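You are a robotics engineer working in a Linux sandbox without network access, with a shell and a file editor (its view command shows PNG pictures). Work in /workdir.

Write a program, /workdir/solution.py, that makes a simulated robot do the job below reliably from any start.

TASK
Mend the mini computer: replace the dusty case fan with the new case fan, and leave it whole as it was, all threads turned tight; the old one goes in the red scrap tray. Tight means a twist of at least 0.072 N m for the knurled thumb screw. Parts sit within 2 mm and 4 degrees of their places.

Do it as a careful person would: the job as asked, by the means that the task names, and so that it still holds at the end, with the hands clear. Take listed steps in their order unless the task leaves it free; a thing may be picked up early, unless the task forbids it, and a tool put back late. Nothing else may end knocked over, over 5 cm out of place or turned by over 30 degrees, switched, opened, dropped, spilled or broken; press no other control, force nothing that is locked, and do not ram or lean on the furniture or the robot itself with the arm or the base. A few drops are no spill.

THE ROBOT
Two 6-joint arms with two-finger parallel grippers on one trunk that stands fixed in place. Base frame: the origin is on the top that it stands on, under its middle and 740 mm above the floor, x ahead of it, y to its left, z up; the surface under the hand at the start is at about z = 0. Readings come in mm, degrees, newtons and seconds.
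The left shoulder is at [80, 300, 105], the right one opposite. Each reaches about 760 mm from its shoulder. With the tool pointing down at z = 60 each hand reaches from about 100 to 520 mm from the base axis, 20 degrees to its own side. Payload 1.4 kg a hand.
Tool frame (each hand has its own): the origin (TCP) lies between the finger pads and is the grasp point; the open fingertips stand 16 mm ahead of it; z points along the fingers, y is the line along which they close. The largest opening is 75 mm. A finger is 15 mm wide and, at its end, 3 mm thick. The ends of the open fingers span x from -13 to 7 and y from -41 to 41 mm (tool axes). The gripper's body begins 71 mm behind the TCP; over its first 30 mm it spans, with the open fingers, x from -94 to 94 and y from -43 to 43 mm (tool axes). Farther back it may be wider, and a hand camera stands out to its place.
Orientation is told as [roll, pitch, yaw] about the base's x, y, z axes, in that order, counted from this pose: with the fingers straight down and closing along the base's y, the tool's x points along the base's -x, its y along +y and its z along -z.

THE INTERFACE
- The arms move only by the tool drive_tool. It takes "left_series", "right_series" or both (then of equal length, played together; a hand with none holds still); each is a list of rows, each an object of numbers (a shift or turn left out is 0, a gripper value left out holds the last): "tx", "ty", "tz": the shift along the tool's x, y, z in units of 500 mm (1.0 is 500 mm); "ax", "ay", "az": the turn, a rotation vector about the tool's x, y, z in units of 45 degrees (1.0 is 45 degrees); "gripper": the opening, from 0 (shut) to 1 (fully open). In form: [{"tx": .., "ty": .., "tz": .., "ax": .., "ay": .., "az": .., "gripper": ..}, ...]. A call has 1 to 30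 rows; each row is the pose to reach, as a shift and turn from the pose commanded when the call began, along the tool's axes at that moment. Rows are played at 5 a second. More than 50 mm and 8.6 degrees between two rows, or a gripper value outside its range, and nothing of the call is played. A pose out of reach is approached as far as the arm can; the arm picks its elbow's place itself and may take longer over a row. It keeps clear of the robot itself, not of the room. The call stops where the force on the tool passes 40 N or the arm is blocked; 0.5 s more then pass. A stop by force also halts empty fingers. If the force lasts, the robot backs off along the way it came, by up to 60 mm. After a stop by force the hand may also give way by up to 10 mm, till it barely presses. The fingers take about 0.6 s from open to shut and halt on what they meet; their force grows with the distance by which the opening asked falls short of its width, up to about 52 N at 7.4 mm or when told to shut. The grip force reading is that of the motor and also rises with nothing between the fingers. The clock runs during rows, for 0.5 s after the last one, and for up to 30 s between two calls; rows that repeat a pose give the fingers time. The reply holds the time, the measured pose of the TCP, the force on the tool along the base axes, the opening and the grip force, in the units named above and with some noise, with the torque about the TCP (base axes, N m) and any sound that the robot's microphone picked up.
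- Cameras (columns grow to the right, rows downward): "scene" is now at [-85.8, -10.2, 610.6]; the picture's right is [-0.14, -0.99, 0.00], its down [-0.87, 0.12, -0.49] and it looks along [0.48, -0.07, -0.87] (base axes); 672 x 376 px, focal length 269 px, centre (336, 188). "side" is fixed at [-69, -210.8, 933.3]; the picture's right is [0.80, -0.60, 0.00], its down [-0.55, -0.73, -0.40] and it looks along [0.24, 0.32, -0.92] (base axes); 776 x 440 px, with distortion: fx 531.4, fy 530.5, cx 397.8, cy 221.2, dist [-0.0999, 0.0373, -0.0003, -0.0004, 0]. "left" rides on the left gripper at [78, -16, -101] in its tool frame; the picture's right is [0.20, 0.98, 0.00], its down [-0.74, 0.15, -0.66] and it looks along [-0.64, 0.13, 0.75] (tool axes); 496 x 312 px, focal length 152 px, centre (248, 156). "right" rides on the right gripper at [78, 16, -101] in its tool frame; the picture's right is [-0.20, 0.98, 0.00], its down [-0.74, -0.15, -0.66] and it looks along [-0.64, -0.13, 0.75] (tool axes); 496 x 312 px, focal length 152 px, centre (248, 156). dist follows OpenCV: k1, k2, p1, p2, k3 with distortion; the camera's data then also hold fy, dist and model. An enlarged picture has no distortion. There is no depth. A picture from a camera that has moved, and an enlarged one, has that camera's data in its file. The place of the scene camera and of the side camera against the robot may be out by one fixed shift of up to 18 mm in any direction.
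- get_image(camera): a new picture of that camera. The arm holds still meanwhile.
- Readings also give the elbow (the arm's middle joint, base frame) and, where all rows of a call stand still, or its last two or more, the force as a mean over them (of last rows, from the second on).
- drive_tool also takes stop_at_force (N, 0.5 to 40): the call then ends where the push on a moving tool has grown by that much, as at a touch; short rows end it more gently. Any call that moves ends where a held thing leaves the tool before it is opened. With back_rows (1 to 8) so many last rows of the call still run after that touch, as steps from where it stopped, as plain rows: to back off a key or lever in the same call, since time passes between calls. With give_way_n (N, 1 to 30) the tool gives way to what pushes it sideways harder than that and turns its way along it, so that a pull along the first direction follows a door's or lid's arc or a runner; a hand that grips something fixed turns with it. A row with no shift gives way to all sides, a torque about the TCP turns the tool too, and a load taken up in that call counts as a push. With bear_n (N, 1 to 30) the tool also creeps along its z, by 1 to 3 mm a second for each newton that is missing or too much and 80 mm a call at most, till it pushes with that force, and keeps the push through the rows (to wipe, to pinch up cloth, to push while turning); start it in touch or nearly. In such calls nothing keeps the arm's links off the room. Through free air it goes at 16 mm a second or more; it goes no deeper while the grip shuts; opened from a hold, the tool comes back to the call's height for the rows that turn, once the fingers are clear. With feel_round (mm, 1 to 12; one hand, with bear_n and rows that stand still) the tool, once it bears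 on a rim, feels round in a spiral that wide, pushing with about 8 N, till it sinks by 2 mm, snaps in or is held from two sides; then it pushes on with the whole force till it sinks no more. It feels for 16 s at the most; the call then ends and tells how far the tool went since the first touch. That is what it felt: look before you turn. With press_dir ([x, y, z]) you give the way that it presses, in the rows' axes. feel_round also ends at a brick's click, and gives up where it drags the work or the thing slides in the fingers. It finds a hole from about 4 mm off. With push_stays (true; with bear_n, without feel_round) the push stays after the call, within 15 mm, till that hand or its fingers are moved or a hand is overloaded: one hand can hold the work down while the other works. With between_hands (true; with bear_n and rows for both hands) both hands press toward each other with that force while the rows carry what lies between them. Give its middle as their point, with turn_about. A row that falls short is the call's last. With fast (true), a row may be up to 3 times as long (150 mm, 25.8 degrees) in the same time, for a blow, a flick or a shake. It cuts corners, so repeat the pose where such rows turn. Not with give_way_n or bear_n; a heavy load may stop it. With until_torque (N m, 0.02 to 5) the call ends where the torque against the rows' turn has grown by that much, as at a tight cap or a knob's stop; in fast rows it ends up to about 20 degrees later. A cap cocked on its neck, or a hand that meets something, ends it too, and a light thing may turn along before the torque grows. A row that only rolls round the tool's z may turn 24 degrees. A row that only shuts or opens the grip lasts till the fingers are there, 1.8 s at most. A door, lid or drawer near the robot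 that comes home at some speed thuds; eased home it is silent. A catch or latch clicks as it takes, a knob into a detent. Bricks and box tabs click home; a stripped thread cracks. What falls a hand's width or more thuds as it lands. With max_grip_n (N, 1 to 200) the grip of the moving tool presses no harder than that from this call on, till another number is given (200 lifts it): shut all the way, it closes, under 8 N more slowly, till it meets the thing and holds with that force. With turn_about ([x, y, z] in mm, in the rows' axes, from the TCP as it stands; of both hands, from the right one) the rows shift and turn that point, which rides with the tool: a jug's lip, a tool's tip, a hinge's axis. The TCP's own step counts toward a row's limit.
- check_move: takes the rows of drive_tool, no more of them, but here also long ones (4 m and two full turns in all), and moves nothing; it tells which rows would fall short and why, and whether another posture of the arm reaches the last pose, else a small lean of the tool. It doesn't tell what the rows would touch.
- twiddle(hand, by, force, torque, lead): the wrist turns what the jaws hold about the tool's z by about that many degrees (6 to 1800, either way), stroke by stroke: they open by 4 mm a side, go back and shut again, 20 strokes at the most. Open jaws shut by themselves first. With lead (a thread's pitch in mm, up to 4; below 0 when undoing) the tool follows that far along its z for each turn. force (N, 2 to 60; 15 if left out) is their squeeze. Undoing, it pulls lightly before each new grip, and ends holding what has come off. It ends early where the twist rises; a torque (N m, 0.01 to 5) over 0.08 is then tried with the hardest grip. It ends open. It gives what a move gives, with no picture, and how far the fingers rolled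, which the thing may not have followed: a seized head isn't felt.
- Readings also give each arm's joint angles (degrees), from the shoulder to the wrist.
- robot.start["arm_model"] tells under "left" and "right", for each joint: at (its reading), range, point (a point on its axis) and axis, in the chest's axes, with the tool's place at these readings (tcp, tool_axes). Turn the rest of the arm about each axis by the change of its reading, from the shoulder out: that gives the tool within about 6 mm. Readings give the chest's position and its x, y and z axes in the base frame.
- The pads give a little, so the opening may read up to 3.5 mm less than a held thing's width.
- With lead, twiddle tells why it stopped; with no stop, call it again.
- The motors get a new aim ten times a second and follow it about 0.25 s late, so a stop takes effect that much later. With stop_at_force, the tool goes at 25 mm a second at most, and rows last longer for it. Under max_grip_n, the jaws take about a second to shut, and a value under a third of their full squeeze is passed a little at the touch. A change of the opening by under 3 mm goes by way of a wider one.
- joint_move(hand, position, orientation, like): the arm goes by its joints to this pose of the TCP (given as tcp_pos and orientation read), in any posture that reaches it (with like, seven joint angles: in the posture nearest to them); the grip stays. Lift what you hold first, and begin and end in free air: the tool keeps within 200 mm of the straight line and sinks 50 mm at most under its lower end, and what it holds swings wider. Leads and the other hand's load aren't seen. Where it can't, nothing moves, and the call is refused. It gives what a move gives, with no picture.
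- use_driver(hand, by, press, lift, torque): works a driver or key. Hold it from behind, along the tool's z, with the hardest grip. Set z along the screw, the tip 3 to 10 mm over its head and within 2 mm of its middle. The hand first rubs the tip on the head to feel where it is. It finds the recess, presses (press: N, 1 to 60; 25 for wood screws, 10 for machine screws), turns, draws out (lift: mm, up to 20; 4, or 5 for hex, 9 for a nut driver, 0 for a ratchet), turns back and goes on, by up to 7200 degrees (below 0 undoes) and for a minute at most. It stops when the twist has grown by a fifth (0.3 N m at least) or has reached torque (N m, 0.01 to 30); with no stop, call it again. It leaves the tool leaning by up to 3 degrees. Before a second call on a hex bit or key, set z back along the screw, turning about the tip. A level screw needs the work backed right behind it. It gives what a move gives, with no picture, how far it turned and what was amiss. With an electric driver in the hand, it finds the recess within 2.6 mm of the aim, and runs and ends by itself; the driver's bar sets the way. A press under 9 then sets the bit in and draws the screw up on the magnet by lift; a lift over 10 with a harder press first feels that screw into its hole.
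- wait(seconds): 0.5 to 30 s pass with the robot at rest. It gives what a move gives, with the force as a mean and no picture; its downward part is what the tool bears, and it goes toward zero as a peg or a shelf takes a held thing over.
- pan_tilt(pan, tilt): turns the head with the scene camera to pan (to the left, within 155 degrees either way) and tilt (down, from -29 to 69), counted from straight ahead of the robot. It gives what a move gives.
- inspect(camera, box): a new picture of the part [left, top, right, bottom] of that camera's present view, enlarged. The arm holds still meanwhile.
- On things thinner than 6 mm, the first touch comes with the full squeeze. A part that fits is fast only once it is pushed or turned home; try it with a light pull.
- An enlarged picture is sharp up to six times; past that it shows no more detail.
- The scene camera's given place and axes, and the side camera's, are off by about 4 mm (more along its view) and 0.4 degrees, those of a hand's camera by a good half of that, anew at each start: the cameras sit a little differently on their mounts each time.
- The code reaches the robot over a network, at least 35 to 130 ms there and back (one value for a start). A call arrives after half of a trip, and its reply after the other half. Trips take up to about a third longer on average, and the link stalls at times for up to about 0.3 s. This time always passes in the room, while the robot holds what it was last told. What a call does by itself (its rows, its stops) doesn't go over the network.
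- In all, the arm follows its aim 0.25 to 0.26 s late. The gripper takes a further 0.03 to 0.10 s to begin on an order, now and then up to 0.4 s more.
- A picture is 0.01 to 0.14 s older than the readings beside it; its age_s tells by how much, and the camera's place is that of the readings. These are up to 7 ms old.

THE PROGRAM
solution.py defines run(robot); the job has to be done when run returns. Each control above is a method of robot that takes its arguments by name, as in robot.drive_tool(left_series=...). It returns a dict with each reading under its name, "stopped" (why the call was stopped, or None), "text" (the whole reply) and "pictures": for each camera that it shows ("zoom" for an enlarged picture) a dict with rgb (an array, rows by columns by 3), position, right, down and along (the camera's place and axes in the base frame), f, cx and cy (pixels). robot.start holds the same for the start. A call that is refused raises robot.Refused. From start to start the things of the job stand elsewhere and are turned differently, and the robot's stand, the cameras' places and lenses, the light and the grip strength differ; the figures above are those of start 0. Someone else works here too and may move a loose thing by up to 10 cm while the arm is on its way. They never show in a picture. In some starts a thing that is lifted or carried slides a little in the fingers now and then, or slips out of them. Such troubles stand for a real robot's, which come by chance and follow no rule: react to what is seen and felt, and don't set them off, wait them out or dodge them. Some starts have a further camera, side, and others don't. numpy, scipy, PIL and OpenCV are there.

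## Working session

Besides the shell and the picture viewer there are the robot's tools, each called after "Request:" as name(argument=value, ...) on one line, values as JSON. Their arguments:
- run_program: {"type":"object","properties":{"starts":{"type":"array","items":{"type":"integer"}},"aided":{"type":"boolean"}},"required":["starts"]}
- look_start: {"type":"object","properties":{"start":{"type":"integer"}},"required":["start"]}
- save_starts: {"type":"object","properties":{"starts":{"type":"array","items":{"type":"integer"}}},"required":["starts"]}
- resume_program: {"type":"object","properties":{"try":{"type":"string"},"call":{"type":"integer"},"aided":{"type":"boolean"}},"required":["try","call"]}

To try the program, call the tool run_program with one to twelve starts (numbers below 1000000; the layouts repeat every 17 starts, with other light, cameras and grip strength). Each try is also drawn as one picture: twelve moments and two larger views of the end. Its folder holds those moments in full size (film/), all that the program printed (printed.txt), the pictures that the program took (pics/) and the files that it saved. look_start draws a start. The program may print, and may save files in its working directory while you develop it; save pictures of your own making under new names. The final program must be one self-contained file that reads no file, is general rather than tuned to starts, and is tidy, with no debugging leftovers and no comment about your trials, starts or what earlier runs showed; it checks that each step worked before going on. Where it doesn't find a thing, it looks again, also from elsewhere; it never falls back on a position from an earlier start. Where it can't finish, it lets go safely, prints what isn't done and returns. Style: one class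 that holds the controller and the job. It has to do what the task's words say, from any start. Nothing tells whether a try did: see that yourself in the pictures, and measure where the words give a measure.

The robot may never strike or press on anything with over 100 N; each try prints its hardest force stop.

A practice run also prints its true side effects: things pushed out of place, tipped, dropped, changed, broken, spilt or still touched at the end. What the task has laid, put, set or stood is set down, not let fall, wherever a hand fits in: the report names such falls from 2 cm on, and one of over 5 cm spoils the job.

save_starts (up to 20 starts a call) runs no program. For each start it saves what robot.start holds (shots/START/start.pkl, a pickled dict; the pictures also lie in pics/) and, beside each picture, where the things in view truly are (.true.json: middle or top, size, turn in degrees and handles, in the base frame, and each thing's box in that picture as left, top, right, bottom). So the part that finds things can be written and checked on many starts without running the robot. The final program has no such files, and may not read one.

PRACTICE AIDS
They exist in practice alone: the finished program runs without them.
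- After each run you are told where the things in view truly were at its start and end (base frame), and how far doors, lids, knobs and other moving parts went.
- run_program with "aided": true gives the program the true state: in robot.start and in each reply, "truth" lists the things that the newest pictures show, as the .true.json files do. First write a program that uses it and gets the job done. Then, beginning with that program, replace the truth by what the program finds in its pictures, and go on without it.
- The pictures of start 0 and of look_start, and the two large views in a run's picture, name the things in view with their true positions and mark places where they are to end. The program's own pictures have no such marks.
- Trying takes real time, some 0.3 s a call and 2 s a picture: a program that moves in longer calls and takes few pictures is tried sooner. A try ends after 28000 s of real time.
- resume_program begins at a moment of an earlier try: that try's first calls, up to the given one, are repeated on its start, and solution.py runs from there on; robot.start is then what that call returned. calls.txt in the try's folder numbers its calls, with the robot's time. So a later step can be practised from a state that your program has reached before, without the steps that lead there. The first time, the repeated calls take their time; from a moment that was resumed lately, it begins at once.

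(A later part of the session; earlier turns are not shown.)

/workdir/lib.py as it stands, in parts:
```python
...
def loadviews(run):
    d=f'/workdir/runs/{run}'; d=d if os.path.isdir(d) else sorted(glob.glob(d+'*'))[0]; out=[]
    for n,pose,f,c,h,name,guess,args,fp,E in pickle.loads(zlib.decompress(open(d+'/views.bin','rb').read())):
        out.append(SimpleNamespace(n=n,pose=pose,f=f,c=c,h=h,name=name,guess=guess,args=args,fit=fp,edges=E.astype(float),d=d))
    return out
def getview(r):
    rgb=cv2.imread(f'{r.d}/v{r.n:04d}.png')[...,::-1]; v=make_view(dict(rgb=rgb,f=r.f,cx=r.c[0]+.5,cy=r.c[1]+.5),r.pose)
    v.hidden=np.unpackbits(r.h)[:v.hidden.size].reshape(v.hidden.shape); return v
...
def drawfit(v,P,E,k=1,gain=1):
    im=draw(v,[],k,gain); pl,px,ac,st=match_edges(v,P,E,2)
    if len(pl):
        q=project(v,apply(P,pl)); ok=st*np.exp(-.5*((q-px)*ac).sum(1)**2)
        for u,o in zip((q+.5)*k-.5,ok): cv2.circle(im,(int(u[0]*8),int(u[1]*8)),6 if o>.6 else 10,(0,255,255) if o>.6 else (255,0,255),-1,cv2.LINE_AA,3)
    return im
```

View /workdir/runs/034_start12/film.png

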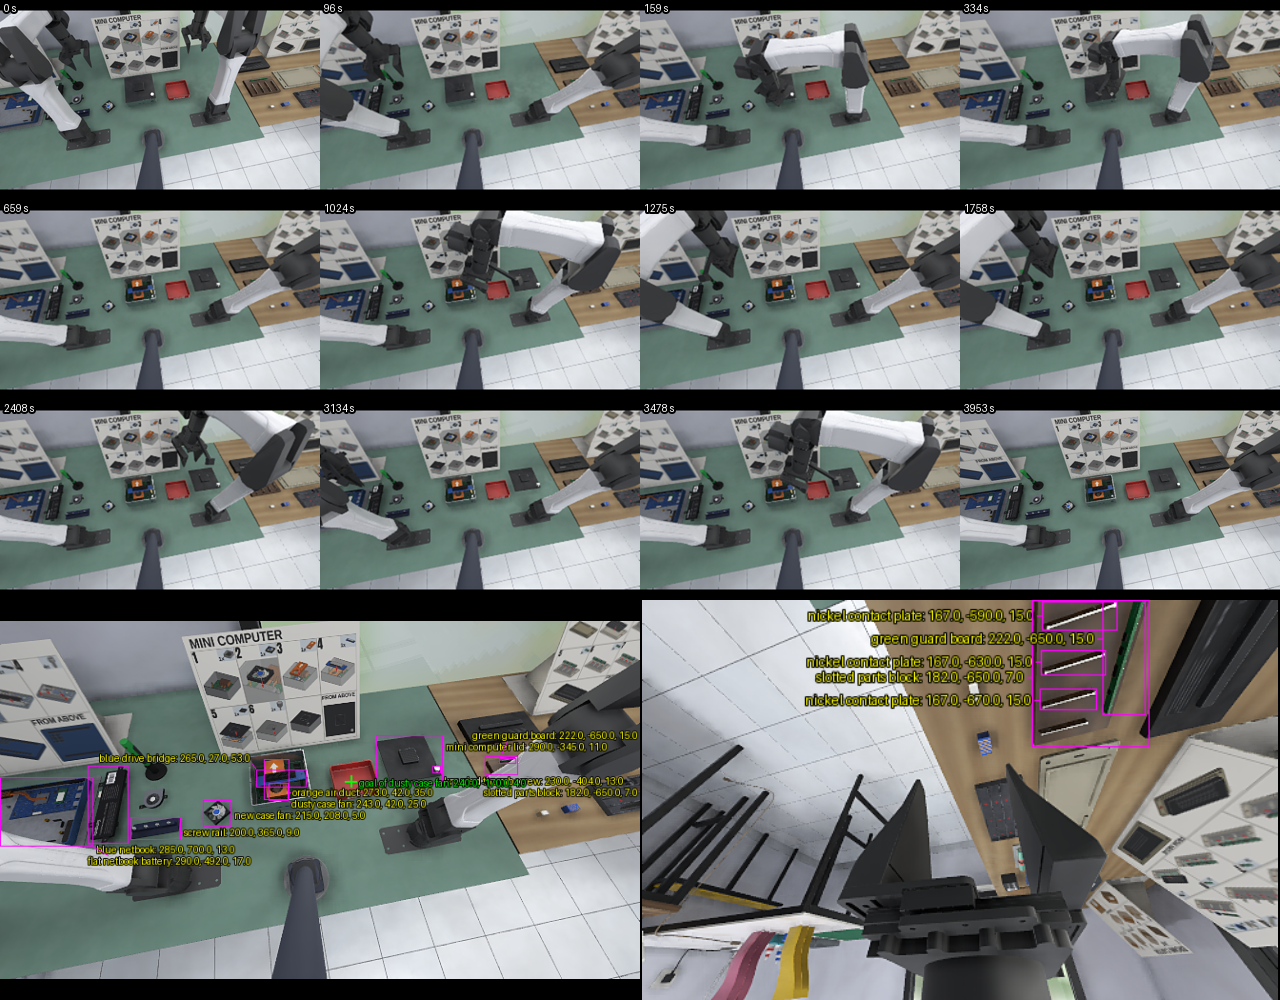

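```bash
cd /workdir && grep -n "STEP\|RAISED\|MOVED" runs/034_start12/log.txt | cut -c1-150 | head -8; N=$(grep "STEP 3" runs/034_start12/log.txt | awk '{print $1}'); V=1 W=260 ./L 034_start12/ $((N+15)) $((N+52)) | head -70
```

```text
1:   0      0  STEP 0 find the things
96:  57    176  STEP 1 undo the thumb screw
284: 168    475  STEP 2 take off the lid
340: 215    530  STEP 3 take out the drive bridge
386: 257    574   RAISED set_aside RuntimeError('the left arm did not arrive: stopped in row 7 (left hand): the held thing left the tool; the commande
933: 414   1073    RAISED search RuntimeError('the drive bridge cannot be found')
1474: 566   1539    RAISED search RuntimeError('the drive bridge cannot be found')
2015: 718   2035    RAISED search RuntimeError('the drive bridge cannot be found')
 232 541 check left hand would fall short: row 6,7 (row 6: joint 6 at its end (1 is at the shoulder); short by 68.0 mm and 2.0 degrees; no clear posture reaches the last pose from here
 234 541 check right hand would fall short: row 6,7,8 (row 6: joint 6 at its end (1 is at the shoulder); short by 185.0 mm and 7.0 degrees; no clear posture reaches the last pose from
 236 541 check right hand would fall short: row 6,7,8 (row 6: joint 6 at its end (1 is at the shoulder); short by 138.0 mm and 2.0 degrees; no clear posture reaches the last pose from
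 238 541 check right hand would fall short: row 6,7,8 (row 6: joint 6 at its end (1 is at the shoulder); short by 114.0 mm and 3.0 degrees; no clear posture reaches the last pose from
 239 541 plan -> [left,(0.0,0.0,22.5 y-90.0 t0.0),(296.0,216.0,0.0 y-0.0 t0.0)]
 239 541 PICK left drive bridge (0.0,0.0,22.5 y-90.0 t0.0) 
 240 546 . l 2 [47.1,636.0,189.0] F [0.2,0.1,-0.1] Tz -0.02 o 35.1 
 241 552 . l 30 [297.6,295.2,188.7] F [4.7,0.0,2.5] Tz 0.05 o 35.1 
 242 558 . l 26 [257.6,23.3,108.6] F [3.4,-6.2,1.8] Tz 0.06 o 35.1 
 243 558 fit 243 left drive bridge r12 share 0.91 hits 154/354 (252.7,31.2,44.7 y1.0 t0.7) d [0. 0.7 2.4 -0.7 1.2 -0.] 0.3s
 244 560 . l 7 [255.4,22.1,83.4] F [-0.1,2.4,0.4] Tz 0.02 o 35.1 
 244 560 glide miss [1. 0.7 -1.1 0. -0. -0.4]
 245 560 fit 245 left drive bridge r6 share 0.91 hits 150/354 (251.7,30.2,43.8 y0.6 t0.8) d [-1.1 -1. -0.8 -0.1 0. -0.4] 0.2s
 246 562 . l 5 [254.7,19.8,84.0] F [-0.1,0.5,0.3] Tz -0.03 o 35.1 
 246 562 glide miss [1.9 -0.1 0.2 -0.1 -0.2 0.1]
 247 562 fit 247 left drive bridge r6 share 0.90 hits 150/354 (251.3,30.2,43.8 y0.6 t0.9) d [-0.4 -0. -0.1 0. 0.2 0.] 0.1s
 248 564 . l 5 [252.7,21.7,82.7] F [-0.5,2.8,-0.7] Tz -0.06 o 35.1 
 248 564 glide miss [0.4 1.2 -1. 0.1 0.1 0.1]
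 249 564 fit 249 left drive bridge r6 share 0.89 hits 149/354 (251.5,30.2,44.1 y0.6 t0.8) d [0.2 0.1 0.3 -0. -0.1 -0.] 0.2s
 250 566 . l 4 {'stop_at_force': 22} [253.1,20.0,77.9] F [0.6,1.0,2.8] Tz -0.07 o 35.1 
 251 567 . l 4 {'stop_at_force': 22} [252.7,20.0,73.0] F [0.5,-0.6,1.8] Tz -0.03 o 35.1 
 252 568 . l 2 {'stop_at_force': 22} [253.6,20.1,71.4] F [2.8,-4.2,1.0] Tz -0.02 o 35.1 
 252 568 feel miss [0.8 0.1 0.8 0. -0.2 0.1]
 253 570 . l 2 {'max_grip_n': 25} [253.9,20.3,71.3] F [-0.2,0.9,-0.5] Tz 0.02 o 22.9 
 254 571 . l 4 {'stop_at_force': 22} [253.7,20.5,77.7] F [-0.2,1.1,-2.7] Tz -0.01 o 22.9 
 255 572 . l 4 {'stop_at_force': 22} [254.4,20.8,82.3] F [0.9,-0.5,-2.9] Tz 0.05 o 22.9 
 255 572 feel miss [0.5 -0.2 -0.5 0.3 0. -0.]
 256 572 fit 256 left drive bridge r6 share 0.82 hits 97/354 (252.5,30.1,55.2 y0.5 t0.8) d [0.5 -0. 0.1 0. -0.1 -0.1] 0.2s
 256 572 TRUTH new[215,208,5]y128; duct[273,42,35]y-90; bridg[254,30,60]y-90; lid[290,-345,11]y-91; screw[230,-404,13]y91; dusty[243,42,25]y-90; compu[265,30,29]y-90; tray[240,-170,15]y-90
 257 574 . l 18 [274.7,73.1,98.5] F [-3.1,4.0,-1.4] Tz -0.06 o 0.0 !! stopped in row 7 (left hand): the held thing left the tool; the commanded pose is now the measured one
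 257 574 RAISED set_aside RuntimeError('the left arm did not arrive: stopped in row 7 (left hand): the held thing left the tool; the commanded pose is now the measured one')
 257 574 TRUTH new[215,208,5]y128; duct[273,42,35]y-90; bridg[265,27,53]y-90t22; lid[290,-345,11]y-91; screw[230,-404,13]y91; dusty[243,42,25]y-90; compu[265,30,29]y-90; tray[240,-170,15]y-90
 258 575 . l 2 {'max_grip_n': 25} [274.2,72.7,98.6] F [-3.2,5.5,-2.0] Tz -0.05 o 0.0 
 259 576 . l 2 [274.0,72.6,98.8] F [1.6,-2.0,1.1] Tz -0.1 o 6.1 
 260 578 . l 5 [272.7,72.2,110.5] F [3.9,-3.4,1.9] Tz -0.08 o 6.1 
 260 578 glide miss [-0.5 0. 0.3 0.2 0.1 0.5]
 260 578 SET_ASIDE drive bridge 
 260 578 SURVEY 
 261 584 . l 30 [227.1,460.0,188.0] F [-3.9,-2.1,-3.8] Tz -0.04 o 6.1 
 262 590 . l 22 [44.0,630.6,189.1] F [0.5,-5.2,-4.2] Tz -0.05 o 6.1 
 263 590 fit 263 scene lid r9 share 0.97 hits 437/648 (296.2,-345.8,-0.6 y0.1 t0.3) d [0. 0. -0.2 0. -0. -0.] 0.4s
 264 590 fit 264 scene computer r9 share 0.96 hits 402/420 (263.9,30.5,0.8 y0.6 t0.2) d [0. 0. 0. -0.1 0.1 0.] 0.3s
 264 590 learn [0.37 -8.84 -8.47 0.28 -0.25 0.8] [264.01 30.59 0.62]
 265 590 fit 265 scene scrap tray r9 share 0.99 hits 117/236 (239.2,-168.5,6.7 y0.5 t1.3) d [0. -0. -0.2 0. -0. -0.] 0.2s
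 266 590 fit 266 scene drive bridge r9 share 0.08 hits 14/354 (270.6,84.2,71.5 y1.0 t0.4) d [-0.2 2.9 0.3 -0.4 -0.2 0.4] 0.2s
 267 590 fit 267 scene drive bridge r24 share 0.36 hits 67/354 (253.2,59.7,63.5 y2.1 t14.5) d [-17.5 -21.6 -7.8 1.4 13.8 1.8] 0.4s
 267 590 SEARCH drive bridge 
```

```bash
cd /workdir && V=1 W=200 ./L 034_start23/ 710 730 | grep -v "fit\|learn"
```

```text
 710 1064 screw_rise -> 4.62
 710 1064 TRUTH new[243,-9,25]y0; lid[265,-21,63]y-90; screw[206,-80,67]y90; dusty[242,-220,9]y-90
 710 1064 TURN_SCREW right 4.62 -1.50 {'until_torque': 0.12}
 710 1064 GRIP_SCREW right 4.62 90.00 30 
 711 1068 . r 2 [41.2,-638.5,192.0] F [0.0,4.9,-4.0] Tz -0.05 o 29.6 
 712 1075 . r 30 [296.7,-265.9,192.6] F [-3.0,0.4,-3.8] Tz -0.04 o 29.6 
 713 1080 . r 21 [204.7,-62.1,111.0] F [-1.2,0.9,1.6] Tz -0.07 o 29.6 
 715 1082 . r 5 [204.9,-62.9,108.0] F [0.1,2.2,1.9] Tz -0.07 o 29.6 
 715 1082 glide miss [-0.3 0.6 -0.7 -0. 0.1 -0.2]
 716 1083 . r 4 {'stop_at_force': 22} [203.8,-63.0,102.1] F [0.4,0.3,2.7] Tz 0.0 o 29.6 
 717 1084 . r 4 {'stop_at_force': 22} [204.9,-64.2,95.8] F [-0.2,0.9,0.7] Tz -0.08 o 29.6 
 718 1086 . r 3 {'stop_at_force': 22} [205.5,-65.0,92.2] F [-1.1,-1.0,-1.1] Tz -0.05 o 29.6 
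 718 1086 feel miss [-0.6 -1.6 -1.8 -0.2 0.1 0.1]
 720 1088 . r 5 [202.1,-63.8,93.0] F [2.4,3.5,1.4] Tz 0.0 o 29.6 
 720 1088 glide miss [-1.2 -1.2 -1.5 -0.3 -0. 0.4]
 721 1089 . r 5 [203.7,-65.5,93.3] F [0.5,2.2,0.2] Tz 0.04 o 29.6 
 721 1089 glide miss [-0.5 -2.3 -1.1 -0.3 0. 0.2]
 722 1091 . r 2 {'max_grip_n': 30} [204.3,-63.9,93.9] F [-1.3,-2.2,0.0] Tz 0.07 o 15.6 
 722 1091 TRUTH new[243,-9,25]y0; lid[265,-21,63]y-90; screw[206,-81,68]y91; compu[265,-21,29]y-90; tray[240,-220,15]y-90
 723 1097 . r 26 {'until_torque': 0.12} [205.9,-69.6,96.1] F [3.3,3.1,1.3] Tz 0.07 o 15.6 
 724 1098 . r 2 [206.2,-68.5,95.7] F [-2.8,-4.0,-1.9] Tz 0.09 o 27.6 
 724 1098 GRIP_SCREW right 4.27 90.00 30 
 725 1104 . r 29 [201.8,-60.6,95.9] F [2.1,4.0,1.2] Tz -0.07 o 27.6 
 727 1106 . r 5 [205.1,-63.4,95.4] F [0.3,4.0,1.2] Tz -0.02 o 27.6 
 727 1106 glide miss [0. -0.9 1.2 -0. -0.1 0.2]
 728 1108 . r 5 [204.6,-62.7,93.3] F [-1.2,0.2,1.4] Tz 0.05 o 27.6 
 728 1108 glide miss [0.2 -0.5 -0.3 0. -0.1 0.1]
 729 1110 . r 2 {'max_grip_n': 30} [204.7,-62.2,92.4] F [-0.5,-0.8,-1.1] Tz 0.09 o 0.0 
 729 1110 RAISED grip_screw RuntimeError('the fingers did not get the thumb screw')
 729 1110 TRUTH new[243,-9,25]y0; lid[265,-21,63]y-90; screw[218,-115,8]y-97t90; compu[265,-21,29]y-90; tray[240,-220,15]y-90
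 730 1110 . r 2 [204.7,-62.2,92.4] F [-0.9,-1.9,-0.8] Tz 0.05 o 6.0 
```

```bash
cd /workdir && W=200 ./L 034_start12/ 267 330 | grep "fit" | awk '$9>0.35' | head -50; cat show.py; python show.py 034_start12/ 3 0.6 267 269 270 271; cp pics/m.png pics/m1.png; python show.py 034_start23/ 2 0.9 719 726
```

```text
 267 590 fit 267 scene drive bridge r24 share 0.36 hits 67/354 (253.2,59.7,63.5 y2.1 t14.5) d [-17.5 -21.6 -7.8 1.4 13.8 1.8] 0.4s
 269 590 fit 269 scene drive bridge r110 share 0.45 hits 84/354 (294.4,38.6,-0.1 y-1.2 t7.7) d [23.7 -42.8 -0.1 -3.5 6.8 -1.4] 0.8s
 269 590 fit 269 scene drive bridge r110 share 0.60 hits 112/354 (265.2,27.7,45.3 y1.8 t12.8) d [-5.5 -53.7 19.3 1.1 12.8 1.9] 0.8s
 269 590 fit 269 scene drive bridge r110 share 0.61 hits 113/354 (262.9,27.5,48.7 y1.5 t13.2) d [-7.8 -53.8 -3.3 0.7 13.2 1.6] 0.7s
 269 590 fit 269 scene drive bridge r110 share 0.60 hits 112/354 (264.6,27.7,46.2 y2.3 t13.1) d [-6.2 -53.7 11.2 -25.9 12. 5.6] 0.6s
 269 590 fit 269 scene drive bridge r110 share 0.61 hits 114/354 (263.6,27.7,47.7 y0.6 t13.0) d [-7.1 -53.6 12.7 27.2 12.8 -2.7] 0.9s
 269 590 fit 269 scene drive bridge r110 share 0.62 hits 115/354 (261.5,27.5,48.1 y1.7 t19.3) d [-9.2 -53.8 13.1 1.4 -8.7 1.6] 0.7s
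 269 590 fit 269 scene drive bridge r110 share 0.60 hits 112/354 (264.6,27.6,46.1 y1.7 t12.6) d [-6.1 -53.7 11.1 0.6 40.6 2.1] 0.6s
 270 590 fit 270 scene drive bridge r20 share 0.57 hits 107/354 (261.7,27.7,47.7 y1.2 t20.3) d [0.2 0.2 -0.4 -0.8 1.1 -0.5] 0.4s
 271 590 fit 271 scene drive bridge r110 share 0.09 hits 17/354 (-15.9,1.3,-0.0 y-90.8 t0.2) d [-86.6 -80.1 -0. -0.1 0.1 -90.8] 0.7s
 271 590 fit 271 scene drive bridge r110 share 0.10 hits 18/354 (-22.1,1.1,26.1 y89.2 t0.3) d [-92.8 -80.2 0.1 -0.3 0. 89.2] 0.8s
 271 590 fit 271 scene drive bridge r110 share 0.11 hits 20/354 (186.0,78.1,51.0 y0.7 t8.0) d [115.3 -3.2 -1. 0.8 8. 0.7] 0.9s
 271 590 fit 271 scene drive bridge r110 share 0.14 hits 26/354 (21.0,16.7,34.9 y7.7 t31.7) d [-49.7 -64.7 -0.1 3.3 3.6 9.6] 0.9s
 271 590 fit 271 scene drive bridge r110 share 0.20 hits 38/354 (195.2,24.5,34.7 y-16.6 t28.7) d [124.5 -56.8 -0.3 0.2 4. -18.7] 0.9s
 271 590 fit 271 scene drive bridge r110 share 0.07 hits 13/354 (-27.8,41.5,35.3 y88.6 t28.2) d [-98.5 -39.8 0.3 -0. 0.3 88.6] 0.7s
 271 590 fit 271 scene drive bridge r110 share 0.10 hits 19/354 (192.7,36.9,35.2 y0.1 t28.0) d [122. -44.5 0.2 -0.1 0. 0.1] 0.8s
 272 590 fit 272 scene drive bridge r20 share 0.31 hits 34/354 (191.9,24.2,34.6 y-16.2 t29.5) d [-3.3 -0.3 -0.2 -3.2 -11.2 6.6] 0.3s
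 273 590 fit 273 scene drive bridge r110 share 0.29 hits 55/354 (295.2,-1.2,-0.2 y0.5 t6.6) d [24.5 117.4 -0.2 -0.8 6.6 0.4] 0.8s
 273 590 fit 273 scene drive bridge r110 share 0.33 hits 62/354 (278.5,0.1,25.7 y0.4 t10.0) d [7.7 118.7 -0.3 -1. 9.9 0.3] 0.8s
 273 590 fit 273 scene drive bridge r110 share 0.30 hits 57/354 (261.5,-4.4,52.0 y0.4 t13.2) d [-9.2 114.3 0. -1. 13.1 0.3] 0.7s
 273 590 fit 273 scene drive bridge r110 share 0.14 hits 26/354 (305.3,-118.0,35.1 y21.8 t27.9) d [34.6 0.7 0.1 -0.1 -0. 21.8] 0.6s
 273 590 fit 273 scene drive bridge r110 share 0.41 hits 77/354 (271.3,33.0,36.6 y-17.2 t27.5) d [0.5 151.7 1.6 1.8 4.8 -19.8] 0.8s
 273 590 fit 273 scene drive bridge r110 share 0.19 hits 35/354 (238.0,-5.0,33.9 y6.1 t38.8) d [-32.7 113.7 -1.1 8.1 10.4 6.8] 0.8s
 273 590 fit 273 scene drive bridge r110 share 0.24 hits 45/354 (241.9,-10.2,37.5 y-0.5 t36.6) d [-28.8 108.4 2.5 -1.5 -8.5 -0.4] 0.7s
 274 590 fit 274 scene drive bridge r20 share 0.58 hits 109/354 (264.5,27.7,46.9 y1.0 t12.7) d [-6.8 -5.3 10.3 27.8 3.1 16.2] 0.4s
 275 590 fit 275 scene drive bridge r110 share 0.52 hits 97/354 (196.4,366.4,-1.8 y-3.1 t9.1) d [-74.3 85. -1.8 -7.9 -4.6 -2.7] 0.7s
 275 590 fit 275 scene drive bridge r110 share 0.42 hits 78/354 (183.5,358.2,24.6 y1.4 t2.6) d [-87.2 76.8 -1.4 1.3 2.3 1.4] 0.8s
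 275 590 fit 275 scene drive bridge r110 share 0.47 hits 88/354 (172.2,336.5,48.3 y-3.4 t10.8) d [-98.5 55.2 -3.7 -8.1 7.2 -3.9] 0.8s
 275 590 fit 275 scene drive bridge r110 share 0.34 hits 63/354 (178.7,322.4,35.3 y11.6 t21.6) d [-92. 41.1 0.3 -7. 2.7 13.1] 0.8s
 275 590 fit 275 scene drive bridge r110 share 0.46 hits 86/354 (179.6,340.3,33.2 y-6.1 t14.1) d [-91.2 59. -1.8 14.4 2.3 -7.2] 0.8s
 275 590 fit 275 scene drive bridge r110 share 0.19 hits 35/354 (202.1,327.3,34.0 y0.4 t35.1) d [-68.6 46. -1. -0.7 7.1 0.3] 0.7s
 275 590 fit 275 scene drive bridge r110 share 0.48 hits 90/354 (183.3,347.7,25.5 y-4.4 t10.6) d [-87.4 66.3 -9.5 -9.1 29.8 -7.] 0.8s
 276 590 fit 276 scene drive bridge r20 share 0.48 hits 90/354 (195.0,367.1,1.5 y-1.5 t6.0) d [-1.5 0.7 3.3 3.3 0.8 1.4] 0.4s
 277 590 fit 277 scene drive bridge r110 share 0.19 hits 36/354 (352.1,30.7,-2.1 y91.7 t4.7) d [-118.6 -50.6 -2.1 4.8 2.1 91.6] 0.8s
 277 590 fit 277 scene drive bridge r110 share 0.15 hits 28/354 (359.4,50.3,23.0 y-0.0 t8.6) d [-111.3 -31. -3. -0.9 8.5 -0.1] 0.7s
 277 590 fit 277 scene drive bridge r110 share 0.12 hits 22/354 (428.2,165.8,50.2 y-17.8 t36.3) d [-42.5 84.5 -1.8 17.3 32. -13.4] 0.7s
 277 590 fit 277 scene drive bridge r110 share 0.29 hits 54/354 (299.3,27.4,41.4 y93.4 t36.1) d [-171.4 -54. 6.4 7.7 5.2 92.1] 0.8s
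 277 590 fit 277 scene drive bridge r110 share 0.26 hits 49/354 (427.8,137.6,33.8 y-50.5 t45.3) d [-42.9 56.3 -1.2 9.2 29.7 -66.3] 0.9s
 277 590 fit 277 scene drive bridge r110 share 0.13 hits 25/354 (439.9,167.2,34.6 y-19.2 t41.5) d [-30.8 85.8 -0.4 7.7 12.1 -18.5] 0.8s
 277 590 fit 277 scene drive bridge r110 share 0.13 hits 24/354 (333.9,34.3,29.9 y92.4 t36.2) d [-136.8 -47. -5.1 8. -4.8 92.1] 0.7s
 278 590 fit 278 scene drive bridge r20 share 0.31 hits 59/354 (293.3,26.6,49.8 y93.5 t36.7) d [-6. -0.7 8.4 0. 0.6 0.1] 0.4s
 279 590 fit 279 scene drive bridge r110 share 0.25 hits 47/354 (188.6,-187.4,1.0 y0.8 t27.6) d [117.9 -68.7 1. -0.2 27.6 0.8] 0.7s
 279 590 fit 279 scene drive bridge r110 share 0.25 hits 46/354 (175.6,-178.2,27.0 y0.6 t27.2) d [104.9 -59.5 1. -0.3 27.2 0.6] 0.8s
 279 590 fit 279 scene drive bridge r110 share 0.24 hits 45/354 (162.7,-168.7,52.9 y0.7 t26.5) d [92. -50. 0.9 -0.1 26.5 0.7] 0.9s
 279 590 fit 279 scene drive bridge r110 share 0.30 hits 56/354 (171.5,-189.7,35.7 y18.2 t38.1) d [100.8 -71. 0.7 0.2 20.2 29.3] 1.0s
 279 590 fit 279 scene drive bridge r110 share 0.14 hits 24/354 (196.3,-185.8,35.1 y-13.8 t27.5) d [125.6 -67.1 0.1 0.5 0.5 -14.1] 1.0s
 279 590 fit 279 scene drive bridge r110 share 0.09 hits 17/354 (-23.4,-20.5,35.2 y-80.5 t33.3) d [-94.1 98.2 0.2 2.7 5.2 -80.5] 1.0s
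 279 590 fit 279 scene drive bridge r110 share 0.15 hits 29/354 (177.9,-172.5,36.2 y-0.2 t28.2) d [107.2 -53.8 1.2 -1.4 -0.2 -0.2] 0.9s
 280 590 fit 280 scene drive bridge r20 share 0.27 hits 50/354 (172.9,-181.2,35.2 y24.3 t45.5) d [1.4 8.5 -0.5 6.5 4.8 7.6] 0.4s
 281 590 fit 281 scene drive bridge r110 share 0.12 hits 22/354 (151.1,325.5,0.7 y-89.4 t0.1) d [80.3 44.2 0.7 0.1 -0. -89.4] 0.9s
from lib import *
# show.py run cols scale n1 n2 ...   (F=1 refit, G=gain)
R=loadviews(sys.argv[1]); ims=[]; k=float(sys.argv[3]); G=float(os.environ.get('G',1))
if os.path.exists("pics/m.png"): os.remove("pics/m.png")
for n in map(int,sys.argv[4:]):
    while not os.path.exists(f"{R[0].d}/v{n:04d}.png") and n<3000: n+=1
    rs=[r for r in R if r.n==n]
    if not rs: im=cv2.resize(np.clip(cv2.imread(f'{R[0].d}/v{n:04d}.png')*G,0,255).astype(np.uint8),None,fx=k,fy=k)
    else:
        r=rs[-1]; v=getview(r); P,E=r.fit,r.edges
        if os.environ.get('F'): f=find(v,models()[r.name],r.guess,*r.args); P,E=f.pose,f.edges; print(n,f.share,P[:3,3],tilt_of(P))
        im=drawfit(v,P,E,k,G)
    cv2.putText(im,str(n),(3,14),0,0.5,(0,255,0),1); ims.append(im)
grid(ims,int(sys.argv[2]))
```

View /workdir/pics/m1.png

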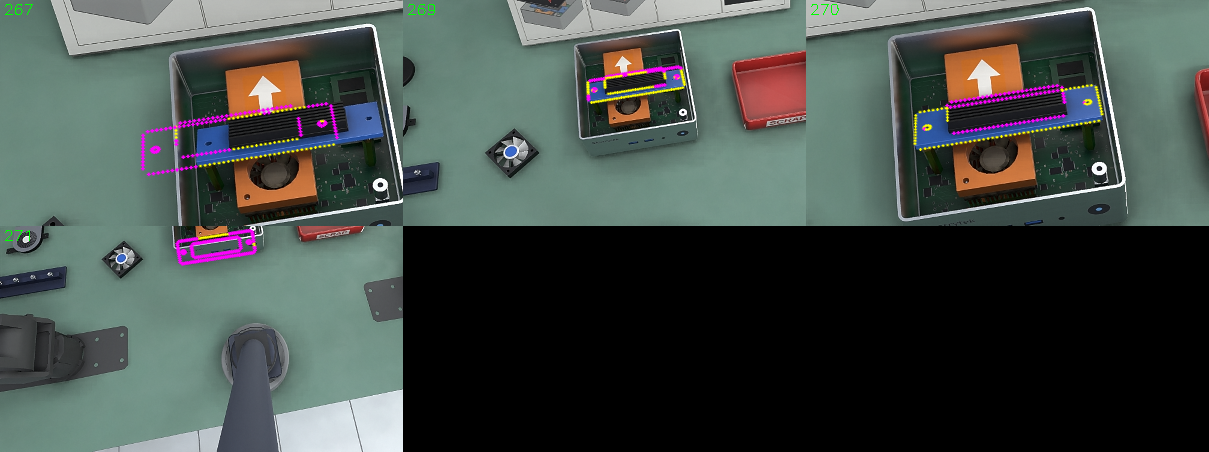

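View /workdir/pics/m.png

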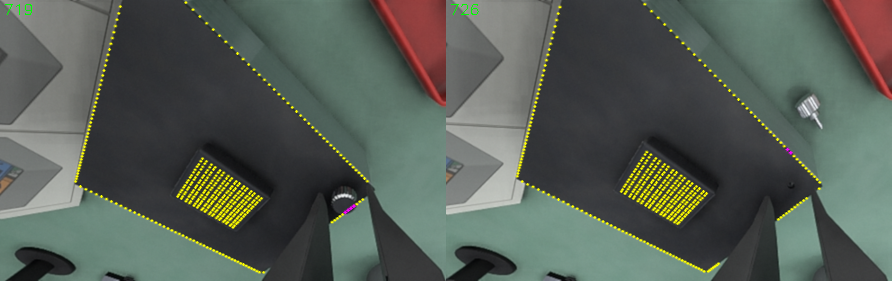

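```bash
cd /workdir && cat lib.py | head -60; python - <<'E'
from lib import *
R=loadviews('034_start12/')
r=[r for r in R if r.n==270][-1]; v=getview(r)
im=drawfit(v,r.fit,r.edges,3,1.5)[380:800,500:1550]
im2=cv2.resize(np.clip(v.rgb[...,::-1]*1.8,0,255).astype(np.uint8),None,fx=3,fy=3)[380:800,500:1550]
cv2.imwrite('pics/m.png',np.vstack([im,im2]))
E
for s in 19 26 31; do grep "STEP\|RAISED\|MOVED" -A0 runs/034_start$s/log.txt | grep -v "^--" | cut -c1-150; done
```

```text
import pickle,glob,json,sys,os
for f in ('a_geom','b_models','c_vis','d_arm'):
    if os.path.exists(f'/workdir/src/{f}.py'): exec(open(f'/workdir/src/{f}.py').read())
np.set_printoptions(precision=2,suppress=True,linewidth=200)
def read_pose(st,h):
    r,p,y=st[h+'_orientation']; return frame(st[h+'_tcp_pos'],axes=rotation((0,0,y))@rotation((0,p,0))@rotation((r,0,0)))@DOWN
def loadrec(run):
    rec=pickle.load(open(f'/workdir/runs/{run}/rec.pkl','rb')); st={}; P={}
    for n,k,r in rec:
        st.update(r)
        if k.get('tag'): P[k['tag']]=(list(r['pictures'].values())[0],dict(st))
    return P
def draw(v,items,k=1,gain=1):
    im=cv2.resize(np.clip(v.rgb[...,::-1]*float(gain),0,255).astype(np.uint8),None,fx=k,fy=k,interpolation=cv2.INTER_CUBIC)
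    for T,E,col in items:
        px=project(v,apply(T,facing(v,T,E)[:,:3]))
        for u in (px[in_sight(v,px)]+.5)*k-.5: cv2.circle(im,(int(round(u[0]*8)),int(round(u[1]*8))),5,col,-1,cv2.LINE_AA,3)
    return im
def ortho(v,T,z,box,k,grid=10,gain=1):
    x=np.arange(box[1],box[0],-1/k); y=np.arange(box[3],box[2],-1/k)
    X,Y=np.meshgrid(x,y,indexing='ij'); uv=project(v,apply(T,np.dstack([X,Y,X*0+z]))).astype(np.float32)
    im=np.clip(cv2.remap(v.rgb,uv,None,cv2.INTER_CUBIC)[...,::-1]*float(gain),0,255).astype(np.uint8).copy()
    if grid:
      for a in range(-200,200,grid):
        for b in range(-200,200,grid): cv2.circle(im,(int((box[3]-b)*k),int((box[1]-a)*k)),2 if a==b==0 else 1,(255,0,255),-1)
    return im
def grid(ims,cols,out='/workdir/pics/m.png'):
    h=max(i.shape[0] for i in ims); w=max(i.shape[1] for i in ims); g=np.zeros(((len(ims)+cols-1)//cols*h,cols*w,3),np.uint8)
    for k,i in enumerate(ims): g[k//cols*h:k//cols*h+i.shape[0],k%cols*w:k%cols*w+i.shape[1]]=i
    cv2.imwrite(out,g)
import zlib
def loadviews(run):
    d=f'/workdir/runs/{run}'; d=d if os.path.isdir(d) else sorted(glob.glob(d+'*'))[0]; out=[]
    for n,pose,f,c,h,name,guess,args,fp,E in pickle.loads(zlib.decompress(open(d+'/views.bin','rb').read())):
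        out.append(SimpleNamespace(n=n,pose=pose,f=f,c=c,h=h,name=name,guess=guess,args=args,fit=fp,edges=E.astype(float),d=d))
    return out
def getview(r):
    rgb=cv2.imread(f'{r.d}/v{r.n:04d}.png')[...,::-1]; v=make_view(dict(rgb=rgb,f=r.f,cx=r.c[0]+.5,cy=r.c[1]+.5),r.pose)
    v.hidden=np.unpackbits(r.h)[:v.hidden.size].reshape(v.hidden.shape); return v
def models(): return {t.name:t for t in (make_lid(),make_case(),make_bridge(),make_duct(),make_new_fan(),make_old_fan(),make_tray(),make_screw())}
def drawfit(v,P,E,k=1,gain=1):
    im=draw(v,[],k,gain); pl,px,ac,st=match_edges(v,P,E,2)
    if len(pl):
        q=project(v,apply(P,pl)); ok=st*np.exp(-.5*((q-px)*ac).sum(1)**2)
        for u,o in zip((q+.5)*k-.5,ok): cv2.circle(im,(int(u[0]*8),int(u[1]*8)),6 if o>.6 else 10,(0,255,255) if o>.6 else (255,0,255),-1,cv2.LINE_AA,3)
    return im
   0      0  STEP 0 find the things
  54    176  STEP 1 undo the thumb screw
 166    485  STEP 2 take off the lid
 209    538  STEP 3 take out the drive bridge
 262    604  STEP 4 take out the air duct
 320    674  STEP 5 put the dusty fan in the scrap tray
 375    723    RAISED pick RuntimeError('the fingers did not get the dusty fan')
 452    809  STEP 6 fit the new fan
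 521    886  STEP 7 fit the air duct
 581    955  STEP 8 fit the drive bridge
 637   1020  STEP 9 fit the lid
 752   1140  STEP 10 tighten the thumb screw
 869   1452  STEP 11 look the work over
   0      0  STEP 0 find the things
  58    179  STEP 1 undo the thumb screw
 174    490  STEP 2 take off the lid
 223    545  STEP 3 take out the drive bridge
 278    606  STEP 4 take out the air duct
 330    671  STEP 5 put the dusty fan in the scrap tray
 409    747  STEP 6 fit the new fan
 457    791    RAISED pick RuntimeError('the fingers did not get the new fan')
 461    805    RAISED survey RuntimeError('the right arm did not arrive: out of reach')
 545    874  STEP 7 fit the air duct
 611    950  STEP 8 fit the drive bridge
 686   1025  STEP 9 fit the lid
 769   1118  STEP 10 tighten the thumb screw
 885   1428  STEP 11 look the work over
   0      0  STEP 0 find the things
  61    184  STEP 1 undo the thumb screw
 171    486  STEP 2 take off the lid
 218    542  STEP 3 take out the drive bridge
 270    602  STEP 4 take out the air duct
 328    666  STEP 5 put the dusty fan in the scrap tray
 405    740  STEP 6 fit the new fan
 485    821  STEP 7 fit the air duct
 523    862    RAISED pick RuntimeError('the air duct is not where it was')
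 574    949    RAISED pick RuntimeError('the fingers did not get the air duct')
 603    969    RAISED plan RuntimeError('no hand can take the air duct to its place')
 715   1090  STEP 8 fit the drive bridge
 819   1186  STEP 9 fit the lid
 959   1322  STEP 10 tighten the thumb screw
1076   1627  STEP 11 look the work over
```

View /workdir/pics/m.png

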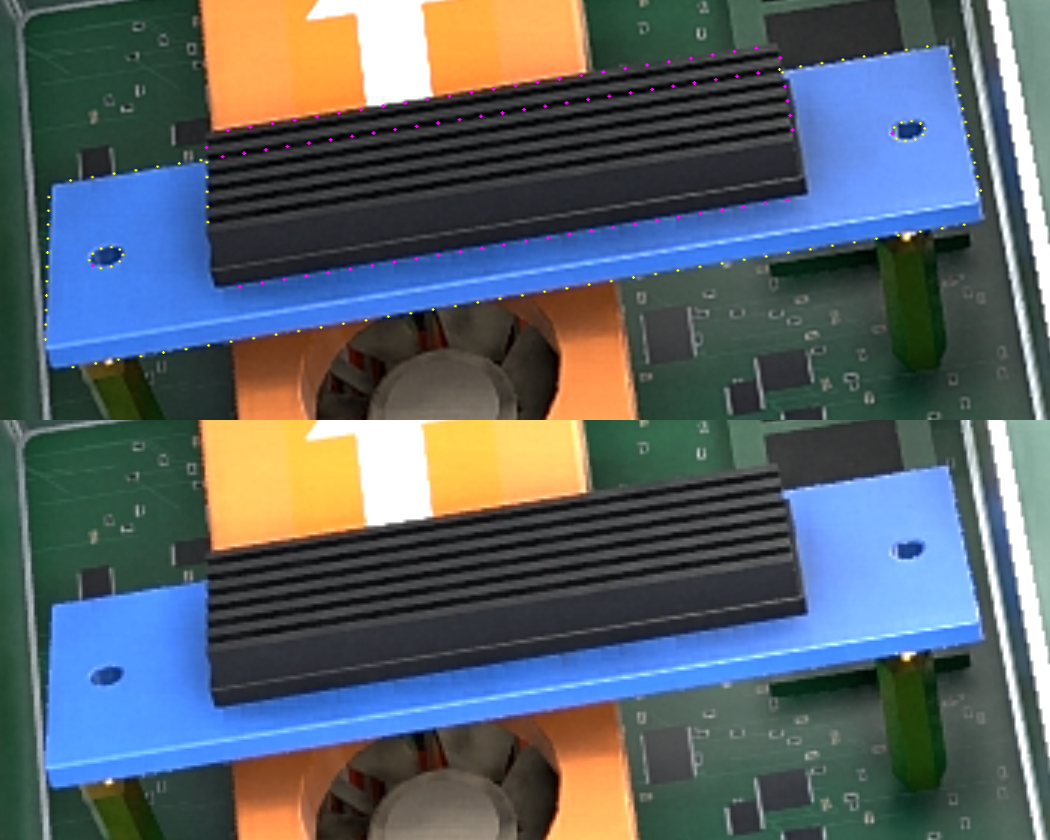

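```bash
cd /workdir && V=1 W=170 ./L 034_start19/ 362 378 | grep -v "check\|learn"; echo; V=1 W=230 ./L 034_start26/ 443 464 | grep -v "check\|learn"
```

```text
 362 697 . r 2 [45.8,-617.8,185.4] F [-0.4,6.9,-4.1] Tz 0.06 o 61.4 
 363 704 . r 30 [280.4,-302.8,183.0] F [4.2,-0.6,1.7] Tz 0.03 o 61.4 
 364 710 . r 30 [248.4,34.5,105.3] F [-0.7,-0.5,2.2] Tz -0.05 o 61.4 
 365 711 . r 2 [248.4,34.5,105.2] F [0.0,-1.3,1.6] Tz -0.02 o 61.4 
 366 711 fit 366 right dusty fan r12 share 0.87 hits 163/188 (249.9,42.7,19.6 y0.3 t0.1) d [-0.1 0.2 0.1 0.1 -0.1 0.] 0.8s
 367 714 . r 9 [247.7,36.6,54.0] F [-4.1,-7.7,-1.1] Tz 0.04 o 61.4 
 367 714 glide miss [-0.6 -0.4 -1.9 -0.2 0.1 -0.3]
 368 714 fit 368 right dusty fan r6 share 0.75 hits 142/188 (248.7,43.2,19.7 y0.2 t0.2) d [-1.2 0.5 0.2 0.1 -0. -0.1] 0.6s
 369 714 fit 369 right dusty fan r18 share 0.77 hits 146/188 (248.6,43.1,19.9 y0.2 t0.1) d [-1.3 0.4 0.3 0.1 0.1 -0.1] 0.7s
 370 718 . r 5 [247.4,38.1,56.0] F [0.3,-1.8,-2.7] Tz -0.02 o 61.4 
 370 718 glide miss [0.8 0.8 -0.7 -0.1 -0.2 -0.]
 371 718 fit 371 right dusty fan r6 share 0.75 hits 140/188 (248.9,43.3,20.1 y0.2 t0.1) d [0.2 0.2 0.3 -0.1 -0.1 0.] 0.5s
 372 718 fit 372 right dusty fan r18 share 0.79 hits 149/188 (248.8,43.2,20.2 y0.3 t0.1) d [0.1 0.1 0.3 0. -0.1 0.1] 0.7s
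 373 720 . r 4 {'stop_at_force': 22} [246.7,37.6,50.6] F [-0.3,-0.7,1.7] Tz -0.01 o 61.4 
 374 722 . r 4 {'stop_at_force': 22} [247.8,37.0,44.5] F [-0.9,-0.9,2.9] Tz -0.02 o 61.4 
 375 723 . r 2 {'stop_at_force': 22} [246.1,34.9,40.5] F [0.7,0.2,-0.2] Tz 0.04 o 61.4 
 375 723 feel miss [-2.1 -2.4 -2.8 -0.4 0.4 0.1]
 375 723 RAISED pick RuntimeError('the fingers did not get the dusty fan')
 375 723 TRUTH new[231,199,5]y-116; lid[288,-280,11]y-90; screw[228,-340,13]y94; dusty[243,42,25]y-90; compu[265,30,29]y-90; tray[238,-120,15]y-1
 376 724 . r 2 [246.1,35.4,40.7] F [-3.1,-4.4,-1.1] Tz 0.02 o 67.3 
 377 726 . r 10 [245.0,32.7,109.5] F [-5.6,-6.1,-2.1] Tz -0.03 o 67.3 
 377 726 glide miss [-0.9 -1.5 -0.4 -0.2 0.1 0.2]
 377 726 SCRAP dusty fan 
 377 726 SURVEY 
 378 734 . r 30 [278.3,-318.9,186.2] F [-1.3,-0.9,-1.0] Tz -0.04 o 67.3 

 447 761 plan -> [right,(0.0,0.0,19.5 y90.0 t0.0),(233.0,34.5,20.6 y-91.2 t0.2)]
 447 761 PICK right new fan (0.0,0.0,19.5 y90.0 t0.0) 
 448 767 . r 2 [56.9,-643.4,190.1] F [-0.4,0.6,-1.3] Tz 0.0 o 61.2 
 449 773 . r 30 [302.6,-295.3,189.5] F [-2.3,0.0,-3.8] Tz -0.04 o 61.2 
 450 780 . r 30 [222.1,127.5,188.7] F [-0.1,3.2,2.4] Tz -0.02 o 61.2 
 451 783 . r 11 [192.8,162.2,109.9] F [0.9,5.0,3.0] Tz 0.06 o 61.2 
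 452 783 fit 452 right new fan r12 share 0.90 hits 163/272 (198.9,156.0,4.2 y56.0 t1.2) d [0.4 3.9 6.1 1. -0.4 -0.6] 0.9s
 453 786 . r 10 [184.1,179.6,48.7] F [-2.1,-10.0,-1.2] Tz 0.03 o 61.2 
 453 786 glide miss [-5. 6.3 2.6 0.9 0.1 0.6]
 454 786 fit 454 right new fan r6 share 0.91 hits 165/272 (194.3,156.1,4.6 y56.6 t0.9) d [-4.6 0.1 0.4 -0.2 0.2 0.6] 0.6s
 455 788 . r 5 [188.0,171.6,47.3] F [-1.7,-5.6,-2.8] Tz -0.02 o 61.2 
 455 788 glide miss [0.8 -1.1 0.2 -0.3 0.1 -0.3]
 456 788 fit 456 right new fan r6 share 0.92 hits 165/272 (194.2,156.0,4.0 y56.5 t0.8) d [-0.1 -0.1 -0.6 -0.1 0. -0.] 0.6s
 457 791 . r 4 {'stop_at_force': 22} [188.2,174.3,45.2] F [-0.3,-0.5,1.7] Tz -0.03 o 61.2 
 457 791 feel HELD [1.2 0.8 12.9 0.3 0. -0.2]
 457 791 RAISED pick RuntimeError('the fingers did not get the new fan')
 457 791 TRUTH new[204,158,5]y-32; duct[114,109,5]y-179; bridg[283,209,7]y-88; lid[302,-350,11]y-89; screw[242,-413,13]y103t32; compu[265,30,29]y-90; tray[238,-176,15]y-90
 458 792 . r 2 [187.8,174.3,45.0] F [-0.1,-3.7,1.0] Tz -0.08 o 67.3 
 459 794 . r 10 [190.7,181.5,118.2] F [-2.2,-9.9,-3.8] Tz -0.01 o 67.3 
 459 794 glide miss [3.2 9.3 1.3 6.5 -1.8 0.9]
 459 794 BUILD_IN new fan 
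 459 794 SURVEY 
 460 801 . r 30 [298.2,-161.6,199.9] F [3.2,2.8,3.1] Tz 0.07 o 67.3 
 461 805 . r 30 [261.6,-440.3,206.1] F [-3.2,1.2,-3.3] Tz 0.02 o 67.3 !! right hand out of reach,approached as far as the arm can: row 19 (row 19: joint 4 at its end (1 is at the shoulder); short by 8.0 mm and 3.0 degrees)
 461 805 RAISED survey RuntimeError('the right arm did not arrive: out of reach')
 461 805 TRUTH new[204,158,5]y-32; duct[114,109,5]y-179; bridg[283,209,7]y-88; lid[302,-350,11]y-89; screw[242,-413,13]y103t32; tray[238,-176,15]y-90
 461 805 BUILD_IN new fan 
 461 805 SURVEY 
 462 810 . r 23 [58.6,-644.3,190.4] F [-0.3,0.9,1.5] Tz -0.01 o 67.3 
 463 810 fit 463 scene lid r9 share 0.96 hits 436/648 (285.8,-360.0,-1.3 y-0.1 t0.2) d [0. 0. -0.1 0. -0. 0.] 0.6s
 464 810 fit 464 scene computer r9 share 0.96 hits 403/420 (254.7,22.0,0.6 y-1.2 t0.2) d [-0. -0. -0. -0.1 0.1 -0.] 0.5s
```

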